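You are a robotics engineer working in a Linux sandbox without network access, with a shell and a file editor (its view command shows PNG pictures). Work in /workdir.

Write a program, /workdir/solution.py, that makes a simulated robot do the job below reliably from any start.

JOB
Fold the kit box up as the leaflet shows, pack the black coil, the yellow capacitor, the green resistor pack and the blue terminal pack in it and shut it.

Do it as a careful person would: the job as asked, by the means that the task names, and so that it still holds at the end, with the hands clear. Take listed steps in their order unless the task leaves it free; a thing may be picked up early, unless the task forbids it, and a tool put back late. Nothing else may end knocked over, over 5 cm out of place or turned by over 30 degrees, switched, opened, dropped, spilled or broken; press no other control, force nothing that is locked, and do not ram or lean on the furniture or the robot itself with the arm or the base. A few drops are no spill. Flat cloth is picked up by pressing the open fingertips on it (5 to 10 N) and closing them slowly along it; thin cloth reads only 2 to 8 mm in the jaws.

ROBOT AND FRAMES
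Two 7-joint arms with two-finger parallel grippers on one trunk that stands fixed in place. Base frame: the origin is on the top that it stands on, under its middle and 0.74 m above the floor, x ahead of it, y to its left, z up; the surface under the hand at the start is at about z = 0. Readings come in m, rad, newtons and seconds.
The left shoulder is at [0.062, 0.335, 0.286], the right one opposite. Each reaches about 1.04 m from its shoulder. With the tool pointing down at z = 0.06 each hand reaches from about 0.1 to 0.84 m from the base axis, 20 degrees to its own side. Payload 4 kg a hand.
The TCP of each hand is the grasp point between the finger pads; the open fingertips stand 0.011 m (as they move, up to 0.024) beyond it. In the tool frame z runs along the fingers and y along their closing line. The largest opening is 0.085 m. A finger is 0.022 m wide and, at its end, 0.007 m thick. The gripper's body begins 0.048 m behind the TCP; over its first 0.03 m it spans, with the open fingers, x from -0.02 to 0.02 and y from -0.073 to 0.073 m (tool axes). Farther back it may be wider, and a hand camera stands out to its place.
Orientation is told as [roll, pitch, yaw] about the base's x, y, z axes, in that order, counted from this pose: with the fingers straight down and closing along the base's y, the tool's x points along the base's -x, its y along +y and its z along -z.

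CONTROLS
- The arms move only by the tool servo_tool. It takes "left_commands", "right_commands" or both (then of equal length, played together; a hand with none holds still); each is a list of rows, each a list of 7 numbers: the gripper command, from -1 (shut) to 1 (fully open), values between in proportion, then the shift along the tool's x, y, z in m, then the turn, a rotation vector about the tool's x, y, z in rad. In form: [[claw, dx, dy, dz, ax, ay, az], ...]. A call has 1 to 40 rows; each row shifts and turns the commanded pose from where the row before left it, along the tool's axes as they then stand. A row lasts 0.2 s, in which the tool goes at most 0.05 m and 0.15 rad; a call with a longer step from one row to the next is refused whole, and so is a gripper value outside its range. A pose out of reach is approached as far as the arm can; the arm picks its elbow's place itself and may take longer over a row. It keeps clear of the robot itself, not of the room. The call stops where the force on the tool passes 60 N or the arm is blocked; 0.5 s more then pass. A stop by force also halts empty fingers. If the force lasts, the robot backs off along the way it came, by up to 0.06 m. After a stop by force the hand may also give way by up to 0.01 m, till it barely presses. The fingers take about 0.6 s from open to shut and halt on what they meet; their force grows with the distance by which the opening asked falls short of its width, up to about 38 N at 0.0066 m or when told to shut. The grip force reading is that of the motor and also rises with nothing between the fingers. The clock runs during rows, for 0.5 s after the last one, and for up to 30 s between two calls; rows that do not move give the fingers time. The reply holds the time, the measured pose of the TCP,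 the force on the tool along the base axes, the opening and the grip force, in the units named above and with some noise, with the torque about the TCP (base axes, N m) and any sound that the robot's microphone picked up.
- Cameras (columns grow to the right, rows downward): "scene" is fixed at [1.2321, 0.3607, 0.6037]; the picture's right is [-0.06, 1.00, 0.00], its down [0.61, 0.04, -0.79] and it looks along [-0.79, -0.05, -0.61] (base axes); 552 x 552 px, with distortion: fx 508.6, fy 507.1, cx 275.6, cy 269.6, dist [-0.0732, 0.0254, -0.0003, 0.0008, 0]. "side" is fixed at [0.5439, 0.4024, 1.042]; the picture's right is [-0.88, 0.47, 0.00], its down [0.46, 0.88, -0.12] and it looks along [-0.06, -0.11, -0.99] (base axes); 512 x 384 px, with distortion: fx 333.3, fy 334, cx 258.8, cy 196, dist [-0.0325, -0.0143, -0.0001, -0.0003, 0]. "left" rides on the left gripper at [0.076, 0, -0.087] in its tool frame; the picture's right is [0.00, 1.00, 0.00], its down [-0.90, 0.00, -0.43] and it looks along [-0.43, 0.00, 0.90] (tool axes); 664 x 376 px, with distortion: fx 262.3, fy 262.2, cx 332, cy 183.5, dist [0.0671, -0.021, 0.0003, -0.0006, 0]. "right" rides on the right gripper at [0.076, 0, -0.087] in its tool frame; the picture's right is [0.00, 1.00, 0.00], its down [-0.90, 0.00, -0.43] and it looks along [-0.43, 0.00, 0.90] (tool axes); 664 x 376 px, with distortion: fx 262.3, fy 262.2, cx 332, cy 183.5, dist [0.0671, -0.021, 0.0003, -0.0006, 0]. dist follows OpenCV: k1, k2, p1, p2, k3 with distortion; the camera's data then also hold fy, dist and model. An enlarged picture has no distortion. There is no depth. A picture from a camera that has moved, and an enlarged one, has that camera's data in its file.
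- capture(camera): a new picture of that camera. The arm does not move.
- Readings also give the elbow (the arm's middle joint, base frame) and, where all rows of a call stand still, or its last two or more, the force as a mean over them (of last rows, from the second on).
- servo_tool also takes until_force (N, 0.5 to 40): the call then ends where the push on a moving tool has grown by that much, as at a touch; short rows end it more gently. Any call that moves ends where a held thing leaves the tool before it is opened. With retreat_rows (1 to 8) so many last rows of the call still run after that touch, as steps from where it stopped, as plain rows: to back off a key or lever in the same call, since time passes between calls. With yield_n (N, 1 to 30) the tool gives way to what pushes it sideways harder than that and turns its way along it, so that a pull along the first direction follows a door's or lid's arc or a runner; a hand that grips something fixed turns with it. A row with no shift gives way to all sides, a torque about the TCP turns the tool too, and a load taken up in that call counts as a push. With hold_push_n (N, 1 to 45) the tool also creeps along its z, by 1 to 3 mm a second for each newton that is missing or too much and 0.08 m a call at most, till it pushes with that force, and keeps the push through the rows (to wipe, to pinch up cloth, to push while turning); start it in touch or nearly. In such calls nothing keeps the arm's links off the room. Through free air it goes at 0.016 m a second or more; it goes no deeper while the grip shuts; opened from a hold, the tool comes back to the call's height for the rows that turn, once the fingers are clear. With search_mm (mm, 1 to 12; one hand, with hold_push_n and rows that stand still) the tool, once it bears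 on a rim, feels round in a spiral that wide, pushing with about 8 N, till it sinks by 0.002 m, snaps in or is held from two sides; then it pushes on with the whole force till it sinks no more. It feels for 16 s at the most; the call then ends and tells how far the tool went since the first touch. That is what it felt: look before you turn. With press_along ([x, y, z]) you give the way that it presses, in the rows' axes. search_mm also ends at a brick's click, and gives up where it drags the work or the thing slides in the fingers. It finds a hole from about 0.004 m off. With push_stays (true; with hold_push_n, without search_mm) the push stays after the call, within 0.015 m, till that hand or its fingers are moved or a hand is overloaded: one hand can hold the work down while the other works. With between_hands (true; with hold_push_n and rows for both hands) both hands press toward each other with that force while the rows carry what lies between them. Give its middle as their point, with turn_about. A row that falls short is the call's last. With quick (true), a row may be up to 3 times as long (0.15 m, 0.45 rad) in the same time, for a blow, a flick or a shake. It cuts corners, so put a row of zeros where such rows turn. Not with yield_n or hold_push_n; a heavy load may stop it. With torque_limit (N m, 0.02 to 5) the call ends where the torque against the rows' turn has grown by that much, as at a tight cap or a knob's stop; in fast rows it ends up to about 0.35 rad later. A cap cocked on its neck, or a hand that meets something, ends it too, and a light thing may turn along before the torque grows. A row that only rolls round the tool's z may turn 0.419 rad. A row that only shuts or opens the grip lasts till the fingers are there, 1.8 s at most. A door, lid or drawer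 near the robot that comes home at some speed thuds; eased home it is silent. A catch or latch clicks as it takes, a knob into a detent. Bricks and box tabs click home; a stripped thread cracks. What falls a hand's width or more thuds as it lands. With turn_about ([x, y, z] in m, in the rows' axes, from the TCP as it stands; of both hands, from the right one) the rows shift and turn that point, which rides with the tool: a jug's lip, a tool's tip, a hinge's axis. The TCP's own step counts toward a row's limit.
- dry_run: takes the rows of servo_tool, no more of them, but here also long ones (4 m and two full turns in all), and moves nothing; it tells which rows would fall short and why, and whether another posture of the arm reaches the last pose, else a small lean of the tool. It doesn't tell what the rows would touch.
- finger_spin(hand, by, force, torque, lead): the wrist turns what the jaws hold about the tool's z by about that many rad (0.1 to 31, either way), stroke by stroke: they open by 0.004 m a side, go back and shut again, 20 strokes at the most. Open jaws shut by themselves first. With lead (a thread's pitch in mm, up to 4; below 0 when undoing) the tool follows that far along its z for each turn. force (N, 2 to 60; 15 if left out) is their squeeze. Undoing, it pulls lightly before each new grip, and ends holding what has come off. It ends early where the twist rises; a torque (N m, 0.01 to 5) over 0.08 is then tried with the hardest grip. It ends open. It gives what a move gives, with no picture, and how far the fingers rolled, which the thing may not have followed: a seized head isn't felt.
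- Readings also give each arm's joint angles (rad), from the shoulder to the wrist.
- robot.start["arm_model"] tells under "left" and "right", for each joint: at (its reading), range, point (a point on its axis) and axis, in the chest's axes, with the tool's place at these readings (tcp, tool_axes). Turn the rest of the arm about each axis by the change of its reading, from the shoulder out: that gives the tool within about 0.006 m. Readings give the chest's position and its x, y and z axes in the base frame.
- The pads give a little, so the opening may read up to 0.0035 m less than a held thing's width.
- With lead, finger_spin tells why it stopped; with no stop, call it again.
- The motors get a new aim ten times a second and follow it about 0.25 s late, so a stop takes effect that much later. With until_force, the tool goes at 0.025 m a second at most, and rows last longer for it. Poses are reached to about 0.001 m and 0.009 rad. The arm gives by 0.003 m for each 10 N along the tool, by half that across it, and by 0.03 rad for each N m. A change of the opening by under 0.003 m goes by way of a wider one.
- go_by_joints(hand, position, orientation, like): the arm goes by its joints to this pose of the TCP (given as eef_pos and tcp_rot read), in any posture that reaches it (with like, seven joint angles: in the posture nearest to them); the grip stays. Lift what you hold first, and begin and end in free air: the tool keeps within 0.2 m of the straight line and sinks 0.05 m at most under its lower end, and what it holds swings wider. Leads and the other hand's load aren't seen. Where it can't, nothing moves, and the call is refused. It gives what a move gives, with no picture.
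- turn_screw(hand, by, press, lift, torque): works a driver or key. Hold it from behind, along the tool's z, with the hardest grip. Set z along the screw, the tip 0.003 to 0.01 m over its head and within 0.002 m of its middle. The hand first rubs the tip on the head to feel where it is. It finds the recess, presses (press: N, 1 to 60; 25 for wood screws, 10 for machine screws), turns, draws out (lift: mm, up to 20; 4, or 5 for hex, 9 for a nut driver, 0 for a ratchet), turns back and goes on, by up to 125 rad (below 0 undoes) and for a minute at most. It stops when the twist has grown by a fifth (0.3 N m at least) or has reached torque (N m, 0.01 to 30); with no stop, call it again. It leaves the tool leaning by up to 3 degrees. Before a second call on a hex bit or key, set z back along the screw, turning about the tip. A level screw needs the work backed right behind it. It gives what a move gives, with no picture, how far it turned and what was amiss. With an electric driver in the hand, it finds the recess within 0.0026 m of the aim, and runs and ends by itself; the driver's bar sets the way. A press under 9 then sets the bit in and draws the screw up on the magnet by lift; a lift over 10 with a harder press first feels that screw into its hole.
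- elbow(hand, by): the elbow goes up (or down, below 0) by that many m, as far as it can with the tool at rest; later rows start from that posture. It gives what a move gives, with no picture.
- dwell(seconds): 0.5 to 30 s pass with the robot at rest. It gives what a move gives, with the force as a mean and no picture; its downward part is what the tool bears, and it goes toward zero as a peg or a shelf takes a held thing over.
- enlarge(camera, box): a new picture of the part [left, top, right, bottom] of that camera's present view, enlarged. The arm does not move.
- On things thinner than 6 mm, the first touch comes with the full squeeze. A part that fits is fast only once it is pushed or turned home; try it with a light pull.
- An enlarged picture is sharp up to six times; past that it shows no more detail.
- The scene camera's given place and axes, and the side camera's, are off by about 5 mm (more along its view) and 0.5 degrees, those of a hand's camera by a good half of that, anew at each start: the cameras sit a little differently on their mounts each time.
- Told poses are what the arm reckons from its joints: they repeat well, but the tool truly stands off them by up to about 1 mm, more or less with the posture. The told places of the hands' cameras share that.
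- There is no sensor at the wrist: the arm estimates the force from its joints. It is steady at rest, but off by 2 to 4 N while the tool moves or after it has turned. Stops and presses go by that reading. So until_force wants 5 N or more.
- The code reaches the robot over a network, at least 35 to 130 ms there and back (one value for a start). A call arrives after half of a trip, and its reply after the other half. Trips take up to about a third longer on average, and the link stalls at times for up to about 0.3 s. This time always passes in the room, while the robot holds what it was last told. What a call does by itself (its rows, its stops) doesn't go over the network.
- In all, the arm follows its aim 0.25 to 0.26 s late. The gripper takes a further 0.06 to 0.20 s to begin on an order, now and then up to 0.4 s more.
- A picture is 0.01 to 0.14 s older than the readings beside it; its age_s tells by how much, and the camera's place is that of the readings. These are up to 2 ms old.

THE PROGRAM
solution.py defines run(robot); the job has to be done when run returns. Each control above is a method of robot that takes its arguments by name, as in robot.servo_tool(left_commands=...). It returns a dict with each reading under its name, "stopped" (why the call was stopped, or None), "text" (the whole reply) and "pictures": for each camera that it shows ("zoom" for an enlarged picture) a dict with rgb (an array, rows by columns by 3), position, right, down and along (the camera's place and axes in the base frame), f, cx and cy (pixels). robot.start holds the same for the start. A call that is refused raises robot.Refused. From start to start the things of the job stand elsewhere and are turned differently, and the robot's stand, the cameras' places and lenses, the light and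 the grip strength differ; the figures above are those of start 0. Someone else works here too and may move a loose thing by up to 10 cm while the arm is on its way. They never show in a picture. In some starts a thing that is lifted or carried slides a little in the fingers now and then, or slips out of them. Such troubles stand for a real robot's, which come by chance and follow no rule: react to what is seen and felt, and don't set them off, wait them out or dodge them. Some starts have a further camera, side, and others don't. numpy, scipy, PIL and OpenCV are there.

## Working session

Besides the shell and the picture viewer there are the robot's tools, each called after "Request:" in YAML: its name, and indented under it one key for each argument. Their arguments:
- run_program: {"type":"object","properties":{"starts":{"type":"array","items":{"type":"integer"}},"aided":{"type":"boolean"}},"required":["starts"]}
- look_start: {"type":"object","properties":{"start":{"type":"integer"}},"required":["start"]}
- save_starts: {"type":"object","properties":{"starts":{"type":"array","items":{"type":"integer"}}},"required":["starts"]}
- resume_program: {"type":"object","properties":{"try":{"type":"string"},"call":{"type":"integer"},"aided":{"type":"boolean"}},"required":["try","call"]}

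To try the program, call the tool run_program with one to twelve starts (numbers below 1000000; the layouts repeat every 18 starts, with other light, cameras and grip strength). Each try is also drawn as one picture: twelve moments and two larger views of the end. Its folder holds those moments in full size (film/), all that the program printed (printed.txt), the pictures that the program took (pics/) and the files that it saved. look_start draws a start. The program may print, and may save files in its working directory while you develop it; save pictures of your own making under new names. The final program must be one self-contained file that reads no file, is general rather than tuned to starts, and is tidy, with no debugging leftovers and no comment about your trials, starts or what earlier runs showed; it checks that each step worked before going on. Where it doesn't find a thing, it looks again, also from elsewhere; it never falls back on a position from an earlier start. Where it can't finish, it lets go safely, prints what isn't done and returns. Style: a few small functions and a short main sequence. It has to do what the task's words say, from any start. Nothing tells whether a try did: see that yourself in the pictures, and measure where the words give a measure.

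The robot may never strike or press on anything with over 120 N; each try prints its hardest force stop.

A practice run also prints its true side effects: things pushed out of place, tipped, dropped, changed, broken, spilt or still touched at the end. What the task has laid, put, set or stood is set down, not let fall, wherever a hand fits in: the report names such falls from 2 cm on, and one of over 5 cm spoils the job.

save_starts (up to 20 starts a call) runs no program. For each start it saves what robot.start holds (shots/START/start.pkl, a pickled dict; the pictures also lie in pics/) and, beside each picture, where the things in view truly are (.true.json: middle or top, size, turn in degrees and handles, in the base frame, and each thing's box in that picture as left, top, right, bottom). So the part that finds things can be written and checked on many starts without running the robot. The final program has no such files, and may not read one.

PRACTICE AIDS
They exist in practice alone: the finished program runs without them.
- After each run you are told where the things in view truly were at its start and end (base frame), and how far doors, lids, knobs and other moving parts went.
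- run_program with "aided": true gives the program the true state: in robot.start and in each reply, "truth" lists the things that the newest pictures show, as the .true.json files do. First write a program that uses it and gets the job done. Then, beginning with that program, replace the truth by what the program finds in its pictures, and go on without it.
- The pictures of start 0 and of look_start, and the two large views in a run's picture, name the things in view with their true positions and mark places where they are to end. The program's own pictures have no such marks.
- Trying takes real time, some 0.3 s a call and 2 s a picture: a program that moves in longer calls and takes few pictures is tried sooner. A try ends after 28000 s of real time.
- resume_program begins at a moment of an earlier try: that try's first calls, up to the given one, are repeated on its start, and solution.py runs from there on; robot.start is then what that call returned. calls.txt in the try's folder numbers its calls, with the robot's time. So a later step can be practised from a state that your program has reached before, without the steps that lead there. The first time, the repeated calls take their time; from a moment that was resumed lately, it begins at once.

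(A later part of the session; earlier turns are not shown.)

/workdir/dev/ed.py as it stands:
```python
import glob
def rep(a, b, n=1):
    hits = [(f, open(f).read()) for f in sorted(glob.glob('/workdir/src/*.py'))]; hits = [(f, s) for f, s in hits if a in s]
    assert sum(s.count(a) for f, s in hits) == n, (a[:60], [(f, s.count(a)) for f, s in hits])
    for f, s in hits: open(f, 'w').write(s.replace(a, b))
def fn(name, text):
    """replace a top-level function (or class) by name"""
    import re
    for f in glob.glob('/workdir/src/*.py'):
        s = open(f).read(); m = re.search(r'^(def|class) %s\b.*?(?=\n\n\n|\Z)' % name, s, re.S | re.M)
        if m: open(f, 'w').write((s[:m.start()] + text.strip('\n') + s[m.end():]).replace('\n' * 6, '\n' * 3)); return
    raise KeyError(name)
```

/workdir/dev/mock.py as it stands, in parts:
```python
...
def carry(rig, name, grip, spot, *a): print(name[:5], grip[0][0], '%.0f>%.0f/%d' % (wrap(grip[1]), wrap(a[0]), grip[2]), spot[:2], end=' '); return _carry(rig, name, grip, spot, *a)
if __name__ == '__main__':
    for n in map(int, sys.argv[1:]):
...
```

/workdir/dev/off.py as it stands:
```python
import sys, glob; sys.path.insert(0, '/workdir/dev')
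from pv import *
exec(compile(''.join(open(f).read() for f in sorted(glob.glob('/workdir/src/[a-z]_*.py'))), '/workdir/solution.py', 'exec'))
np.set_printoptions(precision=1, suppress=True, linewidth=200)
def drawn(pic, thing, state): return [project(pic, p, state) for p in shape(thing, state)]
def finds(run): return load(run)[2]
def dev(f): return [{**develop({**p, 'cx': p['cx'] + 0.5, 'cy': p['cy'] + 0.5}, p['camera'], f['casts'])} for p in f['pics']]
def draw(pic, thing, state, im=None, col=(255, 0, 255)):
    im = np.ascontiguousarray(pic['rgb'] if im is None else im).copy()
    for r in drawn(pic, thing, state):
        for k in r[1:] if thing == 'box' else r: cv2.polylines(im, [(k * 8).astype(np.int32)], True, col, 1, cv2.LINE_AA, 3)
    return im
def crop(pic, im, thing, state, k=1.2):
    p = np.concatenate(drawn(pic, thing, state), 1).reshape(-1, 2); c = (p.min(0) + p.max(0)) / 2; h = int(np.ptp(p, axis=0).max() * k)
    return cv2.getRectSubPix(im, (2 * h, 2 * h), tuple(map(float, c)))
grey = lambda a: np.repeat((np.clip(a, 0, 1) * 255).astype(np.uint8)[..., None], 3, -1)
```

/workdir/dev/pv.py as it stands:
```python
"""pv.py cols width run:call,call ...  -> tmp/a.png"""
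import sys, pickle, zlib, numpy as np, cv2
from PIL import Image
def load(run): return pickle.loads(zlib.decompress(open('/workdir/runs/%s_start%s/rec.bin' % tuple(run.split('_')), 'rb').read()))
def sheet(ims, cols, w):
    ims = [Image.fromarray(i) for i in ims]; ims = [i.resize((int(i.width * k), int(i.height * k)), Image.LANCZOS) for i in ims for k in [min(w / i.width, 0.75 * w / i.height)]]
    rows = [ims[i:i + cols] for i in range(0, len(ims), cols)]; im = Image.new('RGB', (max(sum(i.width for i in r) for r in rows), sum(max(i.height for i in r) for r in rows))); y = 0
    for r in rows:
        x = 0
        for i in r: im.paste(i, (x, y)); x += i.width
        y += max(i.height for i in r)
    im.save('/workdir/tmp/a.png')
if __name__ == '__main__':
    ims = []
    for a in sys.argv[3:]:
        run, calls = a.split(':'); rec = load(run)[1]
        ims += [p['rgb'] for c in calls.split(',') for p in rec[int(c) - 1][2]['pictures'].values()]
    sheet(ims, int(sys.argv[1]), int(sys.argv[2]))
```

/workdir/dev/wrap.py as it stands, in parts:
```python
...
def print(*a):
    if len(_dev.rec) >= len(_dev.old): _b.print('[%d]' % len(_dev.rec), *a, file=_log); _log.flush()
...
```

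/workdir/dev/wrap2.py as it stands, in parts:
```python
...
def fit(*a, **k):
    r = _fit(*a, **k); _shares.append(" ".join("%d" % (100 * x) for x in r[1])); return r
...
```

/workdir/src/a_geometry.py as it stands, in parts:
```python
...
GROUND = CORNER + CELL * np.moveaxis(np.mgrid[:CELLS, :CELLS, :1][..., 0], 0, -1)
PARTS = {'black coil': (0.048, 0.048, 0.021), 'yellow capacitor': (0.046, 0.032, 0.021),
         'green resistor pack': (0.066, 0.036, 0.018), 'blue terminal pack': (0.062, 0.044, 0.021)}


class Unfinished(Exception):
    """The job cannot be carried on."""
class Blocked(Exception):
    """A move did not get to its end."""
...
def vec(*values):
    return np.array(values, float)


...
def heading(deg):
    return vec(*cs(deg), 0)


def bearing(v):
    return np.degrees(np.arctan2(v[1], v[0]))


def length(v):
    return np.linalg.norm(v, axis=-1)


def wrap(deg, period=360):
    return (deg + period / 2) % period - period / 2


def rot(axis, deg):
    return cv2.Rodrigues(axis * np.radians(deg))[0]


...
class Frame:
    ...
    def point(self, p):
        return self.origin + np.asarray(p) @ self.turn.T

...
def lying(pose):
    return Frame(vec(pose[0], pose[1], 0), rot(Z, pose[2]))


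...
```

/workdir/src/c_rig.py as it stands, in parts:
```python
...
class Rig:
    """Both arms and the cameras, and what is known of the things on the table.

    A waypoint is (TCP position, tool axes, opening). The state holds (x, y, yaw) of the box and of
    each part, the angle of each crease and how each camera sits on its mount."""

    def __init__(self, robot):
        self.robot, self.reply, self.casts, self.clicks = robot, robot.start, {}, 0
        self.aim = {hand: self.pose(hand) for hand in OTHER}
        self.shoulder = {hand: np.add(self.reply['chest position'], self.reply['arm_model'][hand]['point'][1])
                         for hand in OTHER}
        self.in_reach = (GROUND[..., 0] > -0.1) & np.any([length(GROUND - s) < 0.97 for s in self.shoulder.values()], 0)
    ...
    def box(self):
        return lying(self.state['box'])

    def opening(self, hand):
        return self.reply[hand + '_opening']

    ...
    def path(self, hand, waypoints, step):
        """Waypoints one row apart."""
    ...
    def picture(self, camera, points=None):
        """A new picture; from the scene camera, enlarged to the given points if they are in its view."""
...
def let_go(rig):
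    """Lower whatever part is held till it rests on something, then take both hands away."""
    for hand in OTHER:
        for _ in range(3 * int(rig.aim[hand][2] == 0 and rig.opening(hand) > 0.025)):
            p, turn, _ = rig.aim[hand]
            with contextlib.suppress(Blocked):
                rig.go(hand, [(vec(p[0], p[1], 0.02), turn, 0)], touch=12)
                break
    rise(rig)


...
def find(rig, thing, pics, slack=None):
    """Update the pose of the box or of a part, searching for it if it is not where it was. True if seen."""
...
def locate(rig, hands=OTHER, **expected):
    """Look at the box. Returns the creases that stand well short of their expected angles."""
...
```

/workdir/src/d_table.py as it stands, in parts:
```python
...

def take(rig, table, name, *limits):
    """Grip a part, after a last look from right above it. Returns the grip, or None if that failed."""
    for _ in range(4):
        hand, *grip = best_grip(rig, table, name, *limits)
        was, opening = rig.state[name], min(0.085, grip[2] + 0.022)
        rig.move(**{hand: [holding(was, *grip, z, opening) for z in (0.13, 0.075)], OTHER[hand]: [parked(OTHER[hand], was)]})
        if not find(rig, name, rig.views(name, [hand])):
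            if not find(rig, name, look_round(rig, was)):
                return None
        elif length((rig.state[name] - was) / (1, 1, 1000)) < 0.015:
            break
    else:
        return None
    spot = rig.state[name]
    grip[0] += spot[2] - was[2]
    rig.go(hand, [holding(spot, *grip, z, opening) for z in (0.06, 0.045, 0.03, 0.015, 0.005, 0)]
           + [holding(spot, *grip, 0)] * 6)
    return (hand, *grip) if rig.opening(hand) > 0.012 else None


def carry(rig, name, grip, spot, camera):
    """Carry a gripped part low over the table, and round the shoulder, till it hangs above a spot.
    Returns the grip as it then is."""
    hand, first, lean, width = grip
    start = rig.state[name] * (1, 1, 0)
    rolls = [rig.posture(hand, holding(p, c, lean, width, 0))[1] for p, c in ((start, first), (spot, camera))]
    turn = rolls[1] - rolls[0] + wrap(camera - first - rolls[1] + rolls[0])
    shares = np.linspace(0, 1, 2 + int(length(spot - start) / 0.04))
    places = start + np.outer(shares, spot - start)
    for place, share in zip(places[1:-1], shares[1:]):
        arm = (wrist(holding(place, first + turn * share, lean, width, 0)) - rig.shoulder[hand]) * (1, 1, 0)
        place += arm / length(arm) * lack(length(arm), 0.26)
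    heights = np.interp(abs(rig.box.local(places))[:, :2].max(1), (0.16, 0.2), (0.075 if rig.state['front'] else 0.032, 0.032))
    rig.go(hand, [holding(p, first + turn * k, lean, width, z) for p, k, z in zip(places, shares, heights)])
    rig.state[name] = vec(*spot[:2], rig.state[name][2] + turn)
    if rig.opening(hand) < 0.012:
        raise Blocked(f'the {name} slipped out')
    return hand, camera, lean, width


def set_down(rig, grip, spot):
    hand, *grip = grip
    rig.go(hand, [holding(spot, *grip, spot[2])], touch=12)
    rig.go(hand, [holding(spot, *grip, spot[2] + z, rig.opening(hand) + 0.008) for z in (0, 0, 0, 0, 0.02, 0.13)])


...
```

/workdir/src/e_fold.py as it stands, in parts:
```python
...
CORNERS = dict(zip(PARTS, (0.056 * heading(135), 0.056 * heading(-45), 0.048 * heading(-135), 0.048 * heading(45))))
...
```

```bash
cd /workdir; cat src/e_fold.py src/z_main.py; cat dev/mk2.sh
```

```text
# ---------------------------------------------------------------- folding the tray
# Card springs back by about half, so every crease is first bent well past where it is to stand.

def pin(box, s, heights, opening=0.05):
    """Open fingertips over one half of the base; heights below zero press it on the table."""
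    return [box.tips(vec(0, s * 0.045, z), upright(s * 90, s * 90, 13), opening, edge=0.008) for z in heights]


def pinned(rig, s, work, start):
    """One hand holds the base down while the one on side s, setting out from start, does the work."""
    rig.move(**{HAND[-s]: pin(rig.box, -s, (0.08, 0.04, 0.012, 0.007, 0.005, 0.002, -0.004, -0.011)), HAND[s]: [start]})
    held = rig.box
    locate(rig)
    if length(rig.box.origin - held.origin) > 0.012:
        raise Blocked('the box has moved')
    work(rig, s)
    rig.go(HAND[-s], pin(held, -s, (0, 0.01, 0.08), 0.06))


def nail(box, outward, along=0.0, lean=0):
    """Shut fingers with their narrow side to the box: a waypoint for (distance from the middle, height)."""
    return lambda out, z: box.tips(out * heading(outward) + along * heading(outward + 90) + z * Z,
                                   upright(outward, outward, lean), edge=-0.011)


def arc(at, crease, radius, angles):
    return [at(crease + radius * cs(a)[0], 0.0003 + radius * cs(a)[1]) for a in angles]


def hook(rig, hand, outward, along, crease, edge):
    """Press on the cut edge of a flat panel and lever it up, so that the fingers can then get under it."""
    at = nail(rig.box, outward, along)
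    rig.go(hand, [at(edge + 0.008, z) for z in (0.085, 0.05, 0.012, 0.003, 0, -0.0005)]
           + [at(edge + d, -0.0005) for d in (0.004, -0.001, -0.006, -0.006)])
    felt = rig.box.local(Frame(*rig.pose(hand)[:2]).point(vec(-0.011, 0, tip(0)))) @ heading(outward) - edge
    rig.state['box'] = rig.state['box'] + np.clip(felt, -0.003, 0.003) * heading(rig.state['box'][2] + outward)
    at, radius = nail(rig.box, outward, along), edge - crease - 0.009
    rig.go(hand, arc(at, crease, radius, (-1, -1, 3, 8, 14, 21, 28, 36, 44, 52, 60)) + arc(at, crease, radius + 0.012, [58])
           + [at(edge + 0.006, 0.055), at(edge + 0.008, 0.02), at(edge + 0.008, 0.003)])


def bend_side(rig, s):
    hook(rig, HAND[s], s * 90, 0, 0.0864, 0.1378)
    at = nail(rig.box, s * 90)
    rig.go(HAND[s], arc(at, 0.0864, 0.046, [4]) + arc(at, 0.0864, 0.04, range(15, 136, 15))
           + arc(at, 0.0864, 0.042, (148, 158, 160, 160, 160, 160, 140, 120, 100, 80)) + [at(0.098, 0.08)])


def raise_side(rig, s):
    pinned(rig, s, bend_side, nail(rig.box, s * 90)(0.146, 0.12))


def bend_ears(rig, s):
    def at(end, deg, z=0.019):
        c, n = cs(deg)
        off = 0.0015 + 0.008 * abs(n) + 0.011 * abs(c)
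        return rig.box.tips(vec(end * (0.088 + 0.038 * c + off * n), s * (0.0905 - 0.038 * n + off * c), z), upright(s * 90))

    for end in (-1, 1):
        sweep = (-45, -30, *range(0, 141, 20), 155, 165, 168, 168, 168, 168, 150, 120, 95, 70)
        rig.go(HAND[s], [at(end, -45, 0.085), at(end, -45, 0.075), *[at(end, a) for a in sweep], at(end, 65, 0.085)])


def turn_ears_in(rig, s):
    pinned(rig, s, bend_ears, rig.box.tips(vec(-0.1, s * 0.125, 0.12), upright(s * 90)))


def on_side_wall(box, s, *ways):
    """Waypoints astride a side wall, each given in mm as (distance from the middle, height, opening)."""
    return [box.tips(vec(-30, s * v, z) / 1000, upright(0), opening / 1000) for v, z, opening in ways]


def raise_front(rig):
    """The right hand holds its side wall upright. The left nudges the other side wall in, raises the
    front wall against the ears and rolls the inner wall over them, and stays on it."""
    box, nudge = rig.box, nail(rig.box, 90, -0.04)
    rig.move(right=on_side_wall(box, -1, (96, 70, 40), (96, 25, 40), (86.4, 25, 20), *[(86.4, 25, 0)] * 6,
                                (86.4, 19, 0), (86.4, 14, 0)), left=[nudge(0.115, 0.08)])
    rig.go('left', [nudge(v, 0.035) for v in (0.115, 0.1, 0.088, 0.088, 0.11)] + [nudge(0.11, 0.085), nail(box, 0)(0.2, 0.13)])
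    rig.state['right_side'] = 90
    locate(rig)
    hook(rig, 'left', 0, -0.015, 0.146, 0.198)
    at = nail(rig.box, 0, 0.04, 10)
    rig.go('left', [at(0.21, 0.008), at(0.203, 0.006), at(0.196, 0.006)]
           + arc(lambda u, z: at(u, z - 0.011), 0.0893, 0.104, (12, 17, 24, 32, 42, 54, 66, 78, 90, 100, 100, 100)))
    rig.go('left', [at(u / 1000, z / 1000) for u, z in ((80, 80), (87, 72), (85, 72), (79, 72), (71, 69), (66, 64), (63, 58),
                                                        (63, 58), (62, 52), (62, 52), (61, 47), (61, 47), (60, 43), (60, 43))])


def roll_inner_wall(rig):
    """The right hand takes over astride the front wall and wipes the inner wall down. The left holds
    its side wall upright meanwhile, so that its ear does not jam under the inner wall."""
    box, at = rig.box, nail(rig.box, 0, 0.04, 10)

    def astride(*ways):
        return [box.tips(vec(u, -52, z) / 1000, rot(Y, tilt) @ upright(-90, -90, lean), opening / 1000, X)
                for u, z, opening, tilt, lean in ways]

    rig.go('right', on_side_wall(box, -1, (86.4, 24, 0), *[(86.4, 25, 42)] * 3, (90, 85, 42))
           + [box.tips(vec(0, -0.1, 0.09), upright(-90, -90, 20), 0.055)]
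           + astride((110, 75, 55, 10, 20), *[(110, 58, 55, 10, 20)] * 3, (109, 44, 55, 10, 20), (102, 45, 48, 10, 20),
                     *[(96, 46, 42, 10, 20)] * 2))
    rig.go('left', [at(0.066, 0.06), at(0.07, 0.075), nail(box, 0, 0.11, 10)(0.075, 0.1)]
           + on_side_wall(box, 1, (88, 80, 40), (88, 70, 40), (88, 25, 40), (86.4, 25, 20), *[(86.4, 25, 0)] * 5))
    rig.go('right', astride(*[(96, 50, 42, 10, 20)] * 3, (97, 42, 42, 10, 14), (97, 37, 38, 6, 8), (101, 31, 38, 2, 2),
                            (98, 26, 34, 0, 0), (99, 22, 34, 0, 0), (95, 17, 30, 0, 0), (95, 12, 30, 0, 0), (96, 6, 30, 0, 0)))
    rig.go('left', on_side_wall(box, 1, *[(86.4, 25, 40)] * 4, (86.4, 90, 40)))


def lock_tabs(rig):
    """Pinch the inner wall home, with both hands if one is too weak. The right hand then holds it there
    lightly while the left presses on it till its tabs click in."""
    def wall(hand, *ways):
        turn = upright(-90) if hand == 'right' else upright(90, 90, 12)
        rig.go(hand, [rig.box.tips(vec(u, SIDE[hand] * 51, z) / 1000, turn, opening / 1000)
                      for u, z, opening, rows in ways for _ in range(rows)])

    rig.go('left', [rig.box.tips(vec(0.088, 0.09, 0.1), upright(90, 90, 12))])
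    for depth in (43, 40, 38, 38):
        wall('right', (83, 6, 20, 2), (86, 6, 12, 2), (88, 6, 0, 5))
        if rig.opening('right') > 0.0105:
            wall('left', (88, 70, 38, 4), (88, 8, 38, 1), (88, 8, 0, 8), (88, 8, 30, 4), (88, 70, 30, 1))
        if rig.opening('right') < 0.0105:
            wall('right', (88, 6, 9, 2))
            wall('left', (87, 70, 0, 4), (87, 58, 0, 1), (87, 52, 0, 1), (87, depth, 0, 2))
            wall('left', (87, 70, 0, 1))
        if rig.clicks:
            return wall('right', (88, 7, 30, 4), (88, 80, 30, 1))
        wall('right', (81, 6, 29, 4))
    raise Unfinished('the tabs of the inner wall did not click in')


def make_front(rig):
    rig.clicks = 0
    raise_front(rig)
    roll_inner_wall(rig)
    lock_tabs(rig)


# ---------------------------------------------------------------- the back wall, wings and flap

def on_front_wall(box, z=0.022, opening=0.0):
    return box.tips(vec(0.088, -0.02, z), upright(-90, -90, 25), opening)


def tip_tray(rig):
    """The right hand tips the tray forward by its front wall, which lifts the lid off the table."""
    box = rig.box
    rig.move(right=[on_front_wall(box, z, 0.04) for z in (0.07, 0.07, 0.022)] + [on_front_wall(box)] * 5,
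             left=[box.tips(vec(-0.05, 0.2, 0.2), upright(0, 90, 30), 0.06)])
    rig.move(right=[on_front_wall(box.pitched(a)) for a in (4, 9, 15, 21, 24)],
             left=[box.pitched(24).tips(vec(-0.21, 0.18, -0.005), axes(X, -Y), 0.06)])
    locate(rig, pitch=24)
    if rig.state['pitch'] < 15:
        raise Blocked('the tray did not tip')


def crease_back(rig):
    """Gripping the lid through its wing, bend the lid's crease a little and stand the back wall up."""
    tray = rig.box.pitched(rig.state['pitch'])

    def at(back, lid, v=0.06, opening=0.0):
        return tray.folded(back=back, lid=lid).tips(vec(-0.21, v, 0.0015), axes(X, -Y), opening)

    rig.go('left', [at(-2, -2, 0.063, 0.06)] + [at(-2, -2)] * 5)
    for bends in (((0, 15), (0, 30), (0, 45)), ((12, 40), (24, 35), (36, 30), (48, 27), (60, 25), (70, 25), (80, 25), (88, 25), (94, 20))):
        rig.go('left', [at(*bend) for bend in bends])
    rig.go('left', [at(80, 20), at(66, 18), at(52, 16), *[at(41, 15)] * 2, *[at(41, 15, 0.06, 0.05)] * 4, at(41, 15, 0.16, 0.05)])
    locate(rig, back=40, lid=14)


def crease_wings_and_flap(rig):
    lid = rig.box.pitched(rig.state['pitch']).folded(back=rig.state['back'], lid=rig.state['lid'])

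    def wing(s, deg, u=-0.272, opening=0.002):
        return lid.folded(**{HAND[s] + '_wing': deg}).tips(vec(u, s * 0.112, 0.0015), axes(s * Y, X), opening)

    def flap(deg, v=0.054, opening=0.002):
        return lid.folded(flap=deg).tips(vec(-0.347, v, 0.0015), rot(Z, 18) @ axes(X, -Y), opening)

    rig.go('left', [lid.tips(vec(-0.3, 0.16, 0), rot(Z, 18) @ axes(X, -Y), 0.05)])
    for s in (-1, 1):
        rig.go('left', [lid.tips(vec(-0.39, 0.06, 0), axes(Z, X), 0.06), wing(s, 0, -0.38, 0.06), wing(s, 0, opening=0.06)] + [wing(s, 0)] * 5)
        rig.go('left', [wing(s, a) for a in (*range(15, 91, 15), 100, 110, 110, 95, 80, 65, 50)]
               + [wing(s, 50, opening=0.025)] * 4 + [wing(s, 50, -0.38, 0.025)])
    rig.go('left', [flap(0, 0.145, 0.06), flap(0, opening=0.06)] + [flap(0)] * 5)
    rig.go('left', [flap(a) for a in (15, 30, 45, 60, 75, 92, 92, 92, 75, 58, 42)] + [flap(42, opening=0.025)] * 4 + [flap(42, 0.15, 0.025)])


def set_tray_down(rig):
    box = rig.box
    rig.move(right=[on_front_wall(box.pitched(a)) for a in (18, 12, 6, 2, 0, 0)] + [on_front_wall(box, z, 0.04) for z in (0.022,) * 4 + (0.1,)],
             left=[box.tips(vec(-0.05, 0.2, 0.27), upright(0))])
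    rig.state['pitch'] = 0


def crease_lid(rig):
    try:
        tip_tray(rig)
        crease_back(rig)
        crease_wings_and_flap(rig)
    except Blocked:
        rig.go('left', [(wrist(rig.aim['left'], back), rig.aim['left'][1], 0.04) for back in (0, 0, 0, 0.1)])
        raise
    finally:
        set_tray_down(rig)


# ---------------------------------------------------------------- packing and shutting

CORNERS = dict(zip(PARTS, (0.056 * heading(135), 0.056 * heading(-45), 0.048 * heading(-135), 0.048 * heading(45))))


def pack(rig, table, name):
    """Put a part in its own corner of the tray, by way of a nearer spot if it lies far off."""
    hand, _, lean, _ = best_grip(rig, table, name)
    if not 0 <= lean <= 15:
        return put_aside(rig, table, name, rig.box.point(np.r_[FLAT[FLAT[:, 0] < 0.13], CAMERA_ROOM[CAMERA_ROOM[:, 0] < 0.1]]), 0.68)
    grip, corner = take(rig, table, name, [hand], 0), CORNERS[name]
    if grip:
        for _ in range(3):
            spot = rig.box.point(corner + 0.003 * Z)
            grip = carry(rig, name, grip, spot, rig.state['box'][2] + wrap(bearing(corner), 180))
            locate(rig, [hand])
            if length(rig.box.point(corner) - spot) < 0.007:
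                break
        set_down(rig, grip, spot)
    rise(rig)


def on_wing(box, s, back, lid, out=0.0, off=0.0):
    """Fingers astride a wing's crease: one rests on the lid, the other folds the wing in."""
    lean = 30 - ramp(lid, 57, 70) * (3 + 300 * out)
    turn = rot(X, s * lean) @ rot(Y, np.clip(170 - back - lid, 0, 45)) @ axes(-X, Z)
    return box.folded(back=back, lid=lid).tips(vec(-0.275, s * (0.032 + out), -off), turn, 0.045, -s * Y, 0.011)


def tuck_wings(rig):
    """Push the lid up from behind, then bring it down with both wings held in."""
    box = rig.box

    def behind(back, lid, up=0.0):
        panel = Frame().folded(back=back, lid=lid)
        p = panel.point(vec(-0.316, -0.025, 0)) - 0.015 * Z if back + lid < 90 else panel.point(vec(-0.301, -0.025, 0))
        return box.tips(p + up * Z, upright(0, -90, np.clip(back + lid - 60, 0, 50) / 2), edge=0.011)

    rig.move(right=[box.tips(vec(-0.15, -0.15, 0.27), upright(0)), behind(24, 11, 0.14), behind(24, 11)], left=[on_wing(box, 1, 86, 32, 0.1, 0.03)])
    rig.go('right', [behind(*w) for w in ((32, 14), (42, 17), (52, 21), (62, 25), (70, 28), (78, 30), (86, 32))])
    rig.go('left', [on_wing(box, 1, 86, 32, 0.033, off) for off in (0.03, 0)])
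    rig.go('right', [behind(74, 29)] + [on_wing(box, -1, 86, 32, 0.033, off) for off in (0.03, 0)])
    for bends in (((86, 32, 0.018), (86, 32, 0.009), (86, 32)), ((88, 39), (89, 46), (90, 53), (90, 57), (90, 61), (90, 65), (90, 70))):
        rig.move(0.01, **{hand: [on_wing(box, s, *bend) for bend in bends] for s, hand in HAND.items()})
    rig.move(**{hand: [on_wing(box, s, 90, 70, 0.017)] for s, hand in HAND.items()})


def tuck_flap(rig):
    """With one hand always on the lid, the right backs the box while the left folds the flap in and shuts the lid."""
    box = rig.box

    def backing(off=0.0, u=-0.217):
        return box.folded(back=90, lid=70).tips(vec(u, -0.02, -off), rot(Y, -10) @ axes(Y, Z), 0.08, -X)

    def on_flap(lid, out=0.0, off=0.0, opening=0.045, tilt=30):
        return box.folded(back=90, lid=lid).tips(vec(-0.259 - out, 0, -off), rot(Y, tilt) @ axes(Y, Z), opening, X)

    rig.go('right', [on_wing(box, -1, 90, 70, 0.017, 0.045), backing(0.06, -0.195), backing(0, -0.195), backing()])
    rig.go('left', [on_wing(box, 1, 90, 70, 0.017, 0.045), on_flap(70, 0.049, 0.05), on_flap(70, 0.049)])
    rig.go('left', [on_flap(70, out) for out in (0.036, 0.027, 0.018, 0.009, 0)])
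    rig.go('left', [on_flap(lid) for lid in (72, 74, 76, 78, 80, 81)])
    rig.go('left', [on_flap(81, 0.012, 0, 0.06)] * 3 + [on_flap(81, 0.018, 0, 0.075, tilt) for tilt in (30, 30, 20, 10)])
    rig.go('left', [on_flap(lid, 0.018, 0, 0.075, 5) for lid in (84, 87, 89, 91, 91)])
    rig.move(left=[on_flap(91, 0.018, 0.02, 0.075, 5), on_flap(91, 0.04, 0.06, 0.075, 5)], right=[backing(0.01, -0.2), backing(0.06, -0.17)])


def shut(rig):
    tuck_wings(rig)
    tuck_flap(rig)




# ---------------------------------------------------------------- the job

def fold(rig, table, action, angles, *arguments):
    """Do one step of the leaflet, and again if its creases do not then stand at about the given angles."""
    for _ in range(3):
        make_room(rig, table)
        attempt(rig, action, *arguments)
        short = locate(rig, **angles)
        if not short:
            return
    raise Unfinished('these creases are not folded: ' + ', '.join(short))


def not_packed(rig):
    """The parts that are not seen in their corners from right above the tray."""
    rig.move(left=[rig.box.tips(0.2 * Z, upright(0), 0.085)], right=[parked('right')])
    pics = [rig.picture('scene'), rig.picture('left')]
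    return [name for name, corner in CORNERS.items()
            if not find(rig, name, pics) or length((rig.box.point(corner) - rig.state[name])[:2]) > 0.022]


def pack_all(rig, table):
    missing = list(PARTS)
    for _ in range(16):
        attempt(rig, pack, table, missing[0])
        locate(rig)
        missing = not_packed(rig)
        if not missing:
            return hover(rig)
    raise Unfinished('these parts are not in the box: ' + ', '.join(missing))


STEPS = {
    'raise the left side': (fold, raise_side, dict(left_side=74, left_front_ear=-11, left_back_ear=-11), 1),
    'raise the right side': (fold, raise_side, dict(right_side=74, right_front_ear=-11, right_back_ear=-11), -1),
    'turn the left ears in': (fold, turn_ears_in, dict(left_side=68, left_front_ear=84, left_back_ear=84), 1),
    'turn the right ears in': (fold, turn_ears_in, dict(right_side=68, right_front_ear=84, right_back_ear=84), -1),
    'lock the front wall': (fold, make_front, dict(left_side=89, right_side=89, front=90, top=82, inner=98)),
    'crease the lid': (fold, crease_lid, dict(back=32, lid=14, left_wing=52, right_wing=52, flap=42)),
    'pack the parts': (pack_all,),
    'shut the box': (fold, shut, dict(back=90, lid=90, left_wing=88, right_wing=88, flap=88)),
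}


def run(robot):
    rig, to_do = Rig(robot), list(STEPS)
    try:
        table = survey(rig)
        hover(rig)
        locate(rig)
        for name, (step, *arguments) in STEPS.items():
            step(rig, table, *arguments)
            to_do.remove(name)
    except (Unfinished, Blocked, robot.Refused) as reason:
        print(f'Stopped: {reason}. Not done: {", ".join(to_do)}.')
        with contextlib.suppress(Blocked, robot.Refused):
            let_go(rig)
#!/bin/bash
# usage: [R="try call"] [FINAL=1] mk2.sh
cd /workdir/src
( cat [a-z]_*.py; if [ -z "$FINAL" ]; then if [ -n "$R" ]; then set -- $R; echo "RESUME = ('$1', $2)"; else echo "RESUME = None"; fi; cat ../dev/wrap2.py; echo "$EXTRA"; fi ) > /workdir/solution.py; python3 -m py_compile /workdir/solution.py; date
```

```bash
cd /workdir; cat dev/wrap2.py; ls runs | tail -30; ls runs/058_start302 runs/058_start302/pics | head -30; grep -n "carry\|set_down" runs/058_start302/log.txt | head -20
```

```text
# ---------------- development wrapper ----------------
import pickle as _pk, builtins as _b, traceback as _tb, zlib as _z, sys as _sys, time as _t
np.set_printoptions(precision=1, suppress=True, linewidth=200)
_log = open('log.txt', 'w')
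_NM = {'left side': 'right_side', 'right side': 'left_side', 'front wall': 'front', 'wall top': 'top', 'inner wall': 'inner', 'back wall': 'back', 'lid': 'lid', 'lid flap': 'flap',
       'left lid wing': 'right_wing', 'right lid wing': 'left_wing', 'left front ear': 'right_front_ear', 'right front ear': 'left_front_ear', 'left back ear': 'right_back_ear', 'right back ear': 'left_back_ear'}
_ab = lambda n: ''.join(w[0] for w in n.split('_')) if '_' in n else n.split()[0][:5]
class _Dev:
    def __init__(s, robot):
        s._r = robot; s.Refused = robot.Refused; s.rec = []; s.old = []; s.T = {}; s.shown = {}; s.fresh = set()
        if RESUME:
            s.start, old, *_ = _pk.loads(_z.decompress(open('/workdir/runs/%s/rec.bin' % RESUME[0], 'rb').read())); s.old = old[:RESUME[1]]
        else:
            s.start = robot.start
        s.truth(s.start)
    def truth(s, r):
        now = {t['name'].replace('kit box ', ''): t for t in r.get('truth', [])}; out = []; new = {}
        for n, t in now.items():
            if n in _NM: new[_NM[n]] = t['now']
            elif n in PARTS or n == 'leaflet': new[n] = vec(*t['centre'][:2], t['yaw'], t['centre'][2], t['tilt'])
            elif n == 'kit box':
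                c = vec(*t['centre'][:2]); ref = {'left side': -90, 'right side': 90, 'front wall': 0, 'back wall': 180}
                zs = sum(complex(*(vec(*now[k]['pivot'][:2]) - c)) * np.exp(-1j * np.radians(a)) for k, a in ref.items() if k in now) + 0.1 * np.exp(1j * np.radians(t['yaw'] - 90))
                yaw = np.degrees(np.angle(zs)); c = c - heading(yaw)[:2] * (0.0928 * (1 - cs(t['tilt'])[0]) + 0.0015 * cs(t['tilt'])[1])
                new['box'] = vec(*c, yaw, t['centre'][2], t['tilt']); new['pitch'] = t['tilt']
        s.T.update(new); s.fresh = set(new)
        for n, v in new.items():
            o = s.shown.get(n, v * 0)
            if np.size(v) == 1:
                if abs(v - o) > 2.5 and n != 'pitch': out.append('%s=%.0f' % (_ab(n), v)); s.shown[n] = v
            elif np.max(abs(v - o) / ((0.003, 0.003, 1.5, 0.003, 2) if n not in PARTS else (0.012, 0.012, 8, 0.003, 3))) > 1:
                out.append('%s(%.0f,%.0f,%.0f y%.0f t%.0f)' % (_ab(n), v[0] * 1000, v[1] * 1000, v[3] * 1000, v[2], v[4])); s.shown[n] = v
        return ' '.join(out)
    def __getattr__(s, name):
        def call(**kw):
            n = len(s.rec)
            if n < len(s.old):
                nm, k, r = s.old[n]
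                if nm != name or any(np.shape(k.get(a)) != np.shape(b) or (not isinstance(b, str) and not np.allclose(k[a], b, atol=3e-4)) for a, b in kw.items()): _b.print('REPLAY MISMATCH', n + 1, nm, name, file=_log)
                if n == len(s.old) - 1 and not isinstance(r, str):
                    q = s._r.start
                    for h in ('left', 'right'):
                        if h + '_eef_pos' in r and h + '_eef_pos' in q and np.linalg.norm(np.subtract(q[h + '_eef_pos'], r[h + '_eef_pos'])) > 0.004: _b.print('DIVERGED', h, q[h + '_eef_pos'], r[h + '_eef_pos'])
                s.rec.append(s.old[n])
            else:
                try: r = getattr(s._r, name)(**kw)
                except s.Refused as e: r = str(e)
                s.rec.append((name, kw, r))
            f = _sys._getframe(1)
            while f.f_code.co_name in ('move', 'go', 'picture', 'views', 'unwind'): f = f.f_back
            if isinstance(r, str): _say(f.f_code.co_name, 'REFUSED', r[:200]); raise s.Refused(r)
            tr = s.truth(r); ex = [('HELD' if 'held thing' in r['stopped'] else 'STOP ' + r['stopped'][:90])] if r.get('stopped') else []
            ex += ['%s:%s' % (k[:24], str(r[k])[:110]) for k in r if 'heard' in k or 'reach' in k]
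            if name == 'dry_run': pass
            elif 'pictures' not in r or not r['pictures']:
                hs = ' '.join('%s%.0f F%s' % (h[0].upper(), r[h + '_opening'] * 1000, ','.join('%.0f' % x for x in r[h + '_contact_force'])) for h in ('left', 'right'))
                _say('%.0fs %s:%d' % (r['time'], f.f_code.co_name, f.f_lineno - f.f_code.co_firstlineno), hs, *ex, '|', tr)
            elif tr or ex: _say('   pic', *ex, '|', tr)
            return r
        return call
_dev = None
def _say(*a):
    if len(_dev.rec) >= len(_dev.old) or LOUD: _b.print('[%d]' % len(_dev.rec), *a, file=_log); _log.flush()
_find, _fit, _shares, _finds = find, fit, [], []
def fit(*a, **k):
    r = _fit(*a, **k); _shares.append(" ".join("%d" % (100 * x) for x in r[1])); return r
def find(rig, thing, *a, **k):
    _shares.clear(); was = dict(rig.state); ok = _find(rig, thing, *a, **k); T, st = _dev.T, rig.state; e = ''
    _finds.append(dict(n=len(_dev.rec), who=_sys._getframe(2).f_code.co_name, thing=thing, was=was, now=dict(st), T=dict(T), casts=rig.casts, slack=(a[1:] or [None])[0], pics=[{k: v for k, v in p.items() if k not in ('tones', 'table', 'box', *PARTS)} for p in a[0]]))
    if thing in T: e = 'err %.1f %.1f %.1f' % (*(st[thing][:2] - T[thing][:2]) * 1000, wrap(st[thing][2] - T[thing][2], {'box': 360, 'black coil': 0.01}.get(thing, 180)))
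    else: e = 'at %.0f %.0f %.1f' % (*st[thing][:2] * 1000, st[thing][2])
    if thing == 'box': e += ' ' + ' '.join('%s %.0f%s' % (_ab(n), st[n], '/%.0f' % T[n] if n in T else '') for n in [*PANELS, 'pitch'] if abs(st[n] - T.get(n, 0)) > 2.5)
    _say('   see', _ab(thing), '[%s]' % '; '.join(_shares), e, '' if ok else 'LOST'); return ok
_run = run
def run(robot):
    global _dev
    _dev = _Dev(robot)
    try: _run(_dev)
    except Exception: _b.print(_tb.format_exc(), file=_log); _b.print('CRASH', _tb.format_exc()[-600:])
    finally:
        _log.flush(); open('rec.bin', 'wb').write(_z.compress(_pk.dumps((_dev.start, _dev.rec, _finds)), 1))
LOUD = False
047_start201
047_start203
047_start207
047_start68
047_start89
048_start125
048_start208
048_start216
048_start86
049_start212
049_start86
050_start86
051_start201
051_start208
051_start216
051_start86
052_start208
052_start86
053_start49
054_start208
055_start86
056_start86
057_start212
057_start86
058_start302
058_start303
058_start305
058_start307
058_start310
058_start312
runs/058_start302:
calls.txt
film
film.png
log.txt
pics
printed.txt
rec.bin
solution.py

runs/058_start302/pics:
000_left.json
000_left.png
000_right.json
000_right.png
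000_scene.json
000_scene.png
000_side.json
000_side.png
001_scene.json
001_scene.png
008_left.json
008_left.png
009_right.json
009_right.png
011_left.json
011_left.png
012_right.json
012_right.png
013_scene.json
26:[33] 67s carry:13 L85 F-9,1,-1 R36 F0,1,4 | green(331,-420,41 y-47 t0)
27:[34] 69s set_down:2 L85 F0,-0,0 R36 F-1,1,1 | green(330,-419,9 y-47 t0)
28:[35] 72s set_down:3 L85 F0,0,-1 R44 F0,-0,-1 | 
163:[221] 409s carry:13 L48 F5,2,-1 R85 F0,1,-2 | black(311,77,86 y-161 t0)
165:[224] 413s set_down:2 L48 F-3,-1,-0 R85 F0,1,0 STOP stopped in row 2 (left hand): the force on the tool changed by as much as was asked; the c | box(317,27,2 y-37 t0) black(311,77,23 y-160 t0)
166:[225] 415s set_down:3 L56 F-0,-1,-1 R85 F-0,-0,1 | box(320,27,2 y-38 t0) black(313,77,14 y-162 t0)
178:[259] 442s carry:13 L85 F-2,-2,1 R46 F-1,0,-2 | yello(330,-238,43 y-175 t0)
179:[260] 445s set_down:2 L85 F-0,-1,-0 R46 F1,-0,0 | yello(331,-238,12 y-175 t0)
180:[261] 447s set_down:3 L85 F-1,-0,1 R54 F1,0,-1 | 
192:[276] 470s carry:13 L85 F-1,-0,1 R32 F1,-1,1 | yello(330,-28,86 y97 t0)
194:[279] 474s set_down:2 L85 F0,0,-1 R32 F1,-2,1 | yello(330,-28,14 y97 t0)
195:[280] 477s set_down:3 L85 F0,1,-2 R40 F-1,-1,0 | 
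207:[295] 496s carry:13 L85 F2,0,-2 R36 F-1,-2,0 | green(276,24,85 y7 t0)
209:[298] 500s set_down:2 L85 F0,-1,-1 R36 F0,-0,-1 | green(277,23,13 y7 t0)
210:[299] 503s set_down:3 L85 F0,-2,0 R44 F0,-2,-1 | 
222:[315] 524s carry:13 L44 F9,-3,-0 R85 F0,0,-3 | blue(150,-181,42 y-20 t0)
223:[316] 526s set_down:2 L44 F-2,1,0 R85 F1,-0,-0 | blue(149,-180,11 y-20 t0)
224:[317] 529s set_down:3 L52 F-0,0,-0 R85 F-0,-0,-1 | 
237:[333] 555s carry:13 L44 F-11,2,-2 R85 F-0,-0,0 | blue(369,33,79 y7 t1)
239:[336] 559s set_down:2 L44 F0,2,2 R85 F1,-1,1 STOP stopped in row 2 (left hand): the force on the tool changed by as much as was asked; the c | blue(369,33,14 y7 t1)
```

```bash
cd /workdir; cat tmp/lc2.py; cat dev/sum.py
```

```text
import sys,os,re; sys.path.insert(0,'/workdir/dev')
from off import *
import types
for d in sorted(os.listdir('runs')):
    if d<'040' or not os.path.exists(f'runs/{d}/rec.bin'): continue
    run=d.replace('start',''); s,rec,F=load(run); o=[]
    for f in F:
        if f['who']=='fold' and f['was']['flap']>0:
            st=dict(f['now']); ex=STEPS['shut the box' if f['was']['lid']>50 else 'crease the lid'][2]; P=dev(f)
            for k in ex: st[k]=gauge(P,st,k)
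            o.append(' '.join('%d/%d'%(st[k],f['T'].get(k,-1)) for k in ex))
    if o: print(run,' | '.join(o))
import sys,os,re,glob,collections; sys.path.insert(0,'/workdir/dev')
from off import *
for d in sorted(sum([glob.glob(f'/workdir/runs/{a}_*') for a in sys.argv[1:]],[])):
    run=os.path.basename(d).replace('start',''); s,rec,F=load(run); T=F[-1]['T']; L=open(d+'/log.txt').read()
    print(run,'L%d'%(int(run[4:])%18),end=' ')
    if 'box' in T:
        B=lying(T['box'][:3]); print(*['%s(%d,%d,%d)'%(n[:2]+n[2],*B.local(T[n][:3])[:2]*1000,T[n][3]*1000+.5) for n in PARTS],*['%.0f'%T.get(k,-1) for k in ('back','lid','left_wing','right_wing','flap','top','inner')])
    rows=re.findall(r'\[(\d+)\] \d+s (\w+:\d+) L\d+ F(\S+) R\d+ F(\S+)',L)
    big=sorted(((max(length(vec(*map(float,f.split(',')))) for f in r[2:]),r[0],r[1]) for r in rows),reverse=True)[:3]
    c=collections.Counter(r[1] for r in rows)
    print('    F',*['%.0f@%s[%s]'%(f,w,n) for f,n,w in big],'| slides',c['slide:24'],'carries',sum(v for k,v in c.items() if k[:5]=='carry'),'looks',c['look_round:8'],'pinned',c['pinned:2'],'wall',c['wall:2'],'tips',c['tip_tray:3'],'shuts',c['tuck_wings:10'])
    for l in [l for l in L.split('\n') if re.search(r'STOP|reach|REFUSED|see box.*LOST|thud|crack|Error',l)][:5]: print('     ',l[:210])
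    lf=re.findall(r'leafl\([^)]*\)',L)
    if len(lf)>1: print('     ',lf)
```

```bash
cd /workdir; cat dev/off.py; cat > tmp/ih.py <<'E'
import sys,os,re; sys.path.insert(0,'/workdir/dev')
from off import *
import types
from multiprocessing import Pool
def job(d):
    run=d.replace('start',''); s,rec,F=load(run); o=[]
    rng=np.random.default_rng(1)
    for f in F:
        if f['who']=='pack' and f['thing']=='box' and len(f['pics'])==2:
            T=f['T']; name=[n for n in PARTS if n in T and T[n][3]>0.05]
            if not name: continue
            name=name[0]; pic=dev(f)[1]; pic['position']=pic['position']-0.075*Z
            cam=bearing(-pic['down']*(1,1,0)); 
            line='%s %s z%.0f true off %s |'%(run,name[:5],T[name][3]*1000,np.round(rot(Z,-cam)[:2,:2]@(T[name][:2]-f['now'][name][:2])*1000))
            for d0 in (0,-0.012,0.012,-0.025,0.025):
                st=dict(f['now']); st[name]=st[name]+d0*heading(cam)
                rig=types.SimpleNamespace(state=st,in_reach=length((GROUND-st[name])[...,:2])<0.05)
                ok=find(rig,name,[pic]); sh=fit([pic],name,rig.state,{name:vec(.01,.01,20)})[1][0]
                line+=' %s%s %d'%(np.round(rot(Z,-cam)[:2,:2]@(rig.state[name][:2]-T[name][:2])*1000),'' if ok else 'LOST',sh*100)
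            o.append(line)
    return o
if __name__=='__main__':
    ds=[d for d in sorted(os.listdir('runs')) if d[:3] in sys.argv[1:] and os.path.exists(f'runs/{d}/rec.bin')]
    for l in sorted(sum(Pool(4).map(job,ds),[]),key=lambda l:l.split()[1]): print(l.replace('.',''))
E
nproc; time python3 tmp/ih.py 058 051
```

```text
import sys, glob; sys.path.insert(0, '/workdir/dev')
from pv import *
exec(compile(''.join(open(f).read() for f in sorted(glob.glob('/workdir/src/[a-z]_*.py'))), '/workdir/solution.py', 'exec'))
np.set_printoptions(precision=1, suppress=True, linewidth=200)
def drawn(pic, thing, state): return [project(pic, p, state) for p in shape(thing, state)]
def finds(run): return load(run)[2]
def dev(f): return [{**develop({**p, 'cx': p['cx'] + 0.5, 'cy': p['cy'] + 0.5}, p['camera'], f['casts'])} for p in f['pics']]
def draw(pic, thing, state, im=None, col=(255, 0, 255)):
    im = np.ascontiguousarray(pic['rgb'] if im is None else im).copy()
    for r in drawn(pic, thing, state):
        for k in r[1:] if thing == 'box' else r: cv2.polylines(im, [(k * 8).astype(np.int32)], True, col, 1, cv2.LINE_AA, 3)
    return im
def crop(pic, im, thing, state, k=1.2):
    p = np.concatenate(drawn(pic, thing, state), 1).reshape(-1, 2); c = (p.min(0) + p.max(0)) / 2; h = int(np.ptp(p, axis=0).max() * k)
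    return cv2.getRectSubPix(im, (2 * h, 2 * h), tuple(map(float, c)))
grey = lambda a: np.repeat((np.clip(a, 0, 1) * 255).astype(np.uint8)[..., None], 3, -1)
2
058_302 black z86 true off [1 1] | [0 1] 75 [ 1 -0] 70 [ 1 -0] 70 [ 1 -1] 73 [ 3 -6] 77
058_303 black z85 true off [1 1] | [-1  0] 64 [-2  1] 66 [-1  0] 65 [-1  0] 67 [24 -1]LOST 19
058_305 black z86 true off [-1 -1] | [-1  1] 70 [-2 -1] 68 [-2  2] 68 [-1 -0] 73 [26  1]LOST 20
058_307 black z85 true off [ 1 -0] | [ 1 -2] 58 [ 1 -2] 57 [ 2 -1] 58 [ 1 -2] 57 [24  0]LOST 22
058_310 black z88 true off [ 0 -0] | [ 0 -1] 78 [ 0 -1] 78 [ 0 -1] 82 [ 0 -1] 78 [ 0 -1] 82
058_312 black z86 true off [ 2 -1] | [-2  1]LOST 44 [-14   1]LOST 30 [10  1]LOST 26 [-27   1]LOST 19 [23  1]LOST 30
058_302 blue  z79 true off [ 1 -0] | [1 1] 40 [ 1 -2] 50 [1 1] 40 [ 1 -2] 48 [1 1] 40
058_303 blue  z85 true off [-2 -0] | [-2 -1] 68 [-2 -1] 66 [-2 -1] 66 [-2 -1] 68 [-2 -1] 68
058_305 blue  z86 true off [1 1] | [-2 -1] 79 [-2 -1] 79 [-2 -1] 79 [-2 -1] 79 [-2 -1] 79
058_307 blue  z86 true off [-0  0] | [-2 -0] 66 [-2 -0] 66 [-2 -0] 66 [-2 -0] 66 [-2 -0] 66
058_310 blue  z86 true off [ 0 -0] | [-0 -2] 85 [-1 -2] 85 [-0 -2] 85 [-0 -2] 85 [-0 -2] 85
058_312 blue  z86 true off [4 1] | [-3 -1] 81 [-3 -1] 81 [-2 -1] 83 [-3 -1] 81 [-3 -1] 81
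058_302 green z85 true off [2 2] | [-2  1] 83 [-2  1] 83 [-1  1] 83 [-2  1] 83 [-2  1] 83
058_303 green z85 true off [1 0] | [-2 -2] 77 [-3 -2] 77 [-1 -2] 79 [-2 -2] 79 [-2 -2] 79
058_305 green z86 true off [1 2] | [-2 -2] 81 [-2 -1] 81 [-1 -2] 81 [-2 -2] 81 [-2 -2] 81
058_307 green z83 true off [1 0] | [-2  0] 83 [-2  0] 81 [-2  0] 81 [-2  0] 83 [-2  0] 83
058_310 green z84 true off [-1  0] | [ 0 -2] 85 [ 0 -2] 85 [ 1 -2] 85 [ 0 -2] 85 [ 0 -2] 85
058_312 green z85 true off [3 2] | [-2 -1] 79 [-2 -1] 79 [-1 -1] 79 [-2 -1] 79 [-2 -1] 79
058_302 yello z86 true off [-0  1] | [-1 -0] 81 [-1 -0] 81 [ 0 -0] 81 [-1 -0] 81 [-1 -0] 81
058_303 yello z86 true off [ 4 -0] | [-2 -0] 81 [-2 -0] 81 [-1 -0] 81 [-2 -0] 81 [-2 -0] 81
058_305 yello z86 true off [ 2 -2] | [-2  1] 79 [-2  1] 79 [-2  1] 79 [-2  1] 79 [-2  1] 79
058_307 yello z86 true off [ 1 -1] | [-0 -0] 72 [-1 -0] 72 [-0 -0] 72 [-0 -0] 72 [-0 -0] 72
058_310 yello z86 true off [ 2 -0] | [1 1] 70 [ 1 -0] 72 [1 1] 70 [1 1] 70 [1 1] 70
058_312 yello z87 true off [ 4 -1] | [-3 -3] 79 [-3 -3] 79 [-3 -3] 79 [-3 -3] 79 [-3 -3] 79
real	0m6.643s
user	0m10.958s
sys	0m1.491s
```

```bash
cd /workdir; cat > tmp/np.py <<'E'
import sys,os,re; sys.path.insert(0,'/workdir/dev')
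from off import *
for d in sorted(os.listdir('runs')):
    if d<'046' or not os.path.exists(f'runs/{d}/rec.bin'): continue
    run=d.replace('start',''); s,rec,F=load(run); o=[]
    for f in F:
        if f['who'] in('not_packed','pack_all') and f['thing'] in PARTS:
            e=length((lying(f['now']['box']).point(CORNERS[f['thing']])-f['now'][f['thing']])[:2])
            if e<0.06: o.append('%s%d'%(f['thing'][2],e*1000))
    if o: print(run,*o)
E
python3 tmp/np.py
cd src; PYTHONPATH=../dev python3 - <<'E'
from ed import *
rep('''def take(rig, table, name, *limits):''','''def off_centre(rig, name, hand, z):
    """How far a part that is held z above the table sits off the middle of the fingers; zero if it is not seen there."""
    pic, middle = rig.picture(hand), rig.state[name]
    find(rig, name, [{**pic, 'position': pic['position'] - z * Z}])
    off, rig.state[name] = (rig.state[name] - middle) * (1, 1, 0), middle
    return off * (length(off) < 0.05)


def take(rig, table, name, *limits):''',1)
rep('''    return (hand, *grip) if rig.opening(hand) > 0.012 else None
''','''    held = rig.opening(hand) > THINNEST and length(off_centre(rig, name, hand, 0)) < 0.015
    return (hand, *grip) if held else None
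''',1)
rep('''    if rig.opening(hand) < 0.012:
        raise Blocked(f'the {name} slipped out')''','''    if rig.opening(hand) < THINNEST:
        raise Blocked(f'the {name} slipped out')''',1)
rep("rig.opening(hand) > 0.025)","rig.opening(hand) > THINNEST)",1)
rep("(0.075 if rig.state['front'] else 0.032, 0.032))","(OVER_TRAY if rig.state['front'] else LOW, LOW))",1)
rep("""(0.062, 0.044, 0.021)}
""","""(0.062, 0.044, 0.021)}
THINNEST = 0.026  # jaws that read less hold none of the parts
LOW, OVER_TRAY = 0.032, 0.075  # how high the parts are carried
""",1)
rep('''    grip, corner = take(rig, table, name, [hand], 0), CORNERS[name]
    if grip:
        for _ in range(3):
            spot = rig.box.point(corner + 0.003 * Z)
            grip = carry(rig, name, grip, spot, rig.state['box'][2] + wrap(bearing(corner), 180))
            locate(rig, [hand])
            if length(rig.box.point(corner) - spot) < 0.007:
                break
        set_down(rig, grip, spot)
''','''    grip, corner, slid = take(rig, table, name, [hand], 0), CORNERS[name], np.zeros(3)
    if grip:
        for _ in range(3):
            spot = rig.box.point(corner) - slid
            grip = carry(rig, name, grip, spot, rig.state['box'][2] + wrap(bearing(corner), 180))
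            locate(rig, [hand])
            slid = off_centre(rig, name, hand, OVER_TRAY)
            if length(rig.box.point(corner) - slid - spot) < 0.007:
                break
        set_down(rig, grip, spot + 0.003 * Z)
''',1)
rep("[:2]) > 0.022]","[:2]) > 0.016]",1)
E
cd ..; dev/mk2.sh
```

```text
047_200 a2 a1 a2 l3 a1 l3 a2 l3 e2 a2 l3 e2 u0
047_201 a3 a2 l4 a2 l4 e3 a2 l4 e2 u0
047_203 a2 a1 a1 l1 a1 l1 e1 a1 l1 e1 u3
047_207 a2 a1 l3 a2 l3 e1 a2 l3 e1 u1
048_125 a1 a1 l2 a1 l2 e3 a1 l2 e3 a1 l2 e3 u1
048_208 a2 a2 l4 a2 l4 a2 l4 e2 a2 l4 e3 u1
048_216 a4 a3 l3 a3 l4 e1 a3 l4 e1 u2
055_86 a2 a2 a3 a2 a2 a2 a1 a2 a2 a2 a2 a2 a2 a2 a2
056_86 a2
057_212 a0 a0 a0 l5 a1 l5 e1 a0 l4 e1 a0 l5 e1 u1
057_86 a2 a2 a2 l1 a2 l1 e0 a2 l1 e0 a2 l2 e0 u1
058_302 a8 a8 a8 l3 a7 l3 e1 a7 l2 e1 a8 l4 e1 u0
058_303 a2 a2 l4 a2 l4 e3 a2 l4 e2 u2
058_305 a3 a2 l3 a3 l3 e3 a2 l4 e2 a2 l3 e3 u2
058_307 a1 a1 l3 a1 l3 e2 a1 l3 e2 u1
058_310 a3 a3 l2 a3 l3 e2 a3 l3 e2 a3 l3 e2 u1
058_312 a4 a4 l5 a4 l5 e3 a4 l4 e3 a3 l5 e3 u3
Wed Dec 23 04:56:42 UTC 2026
```

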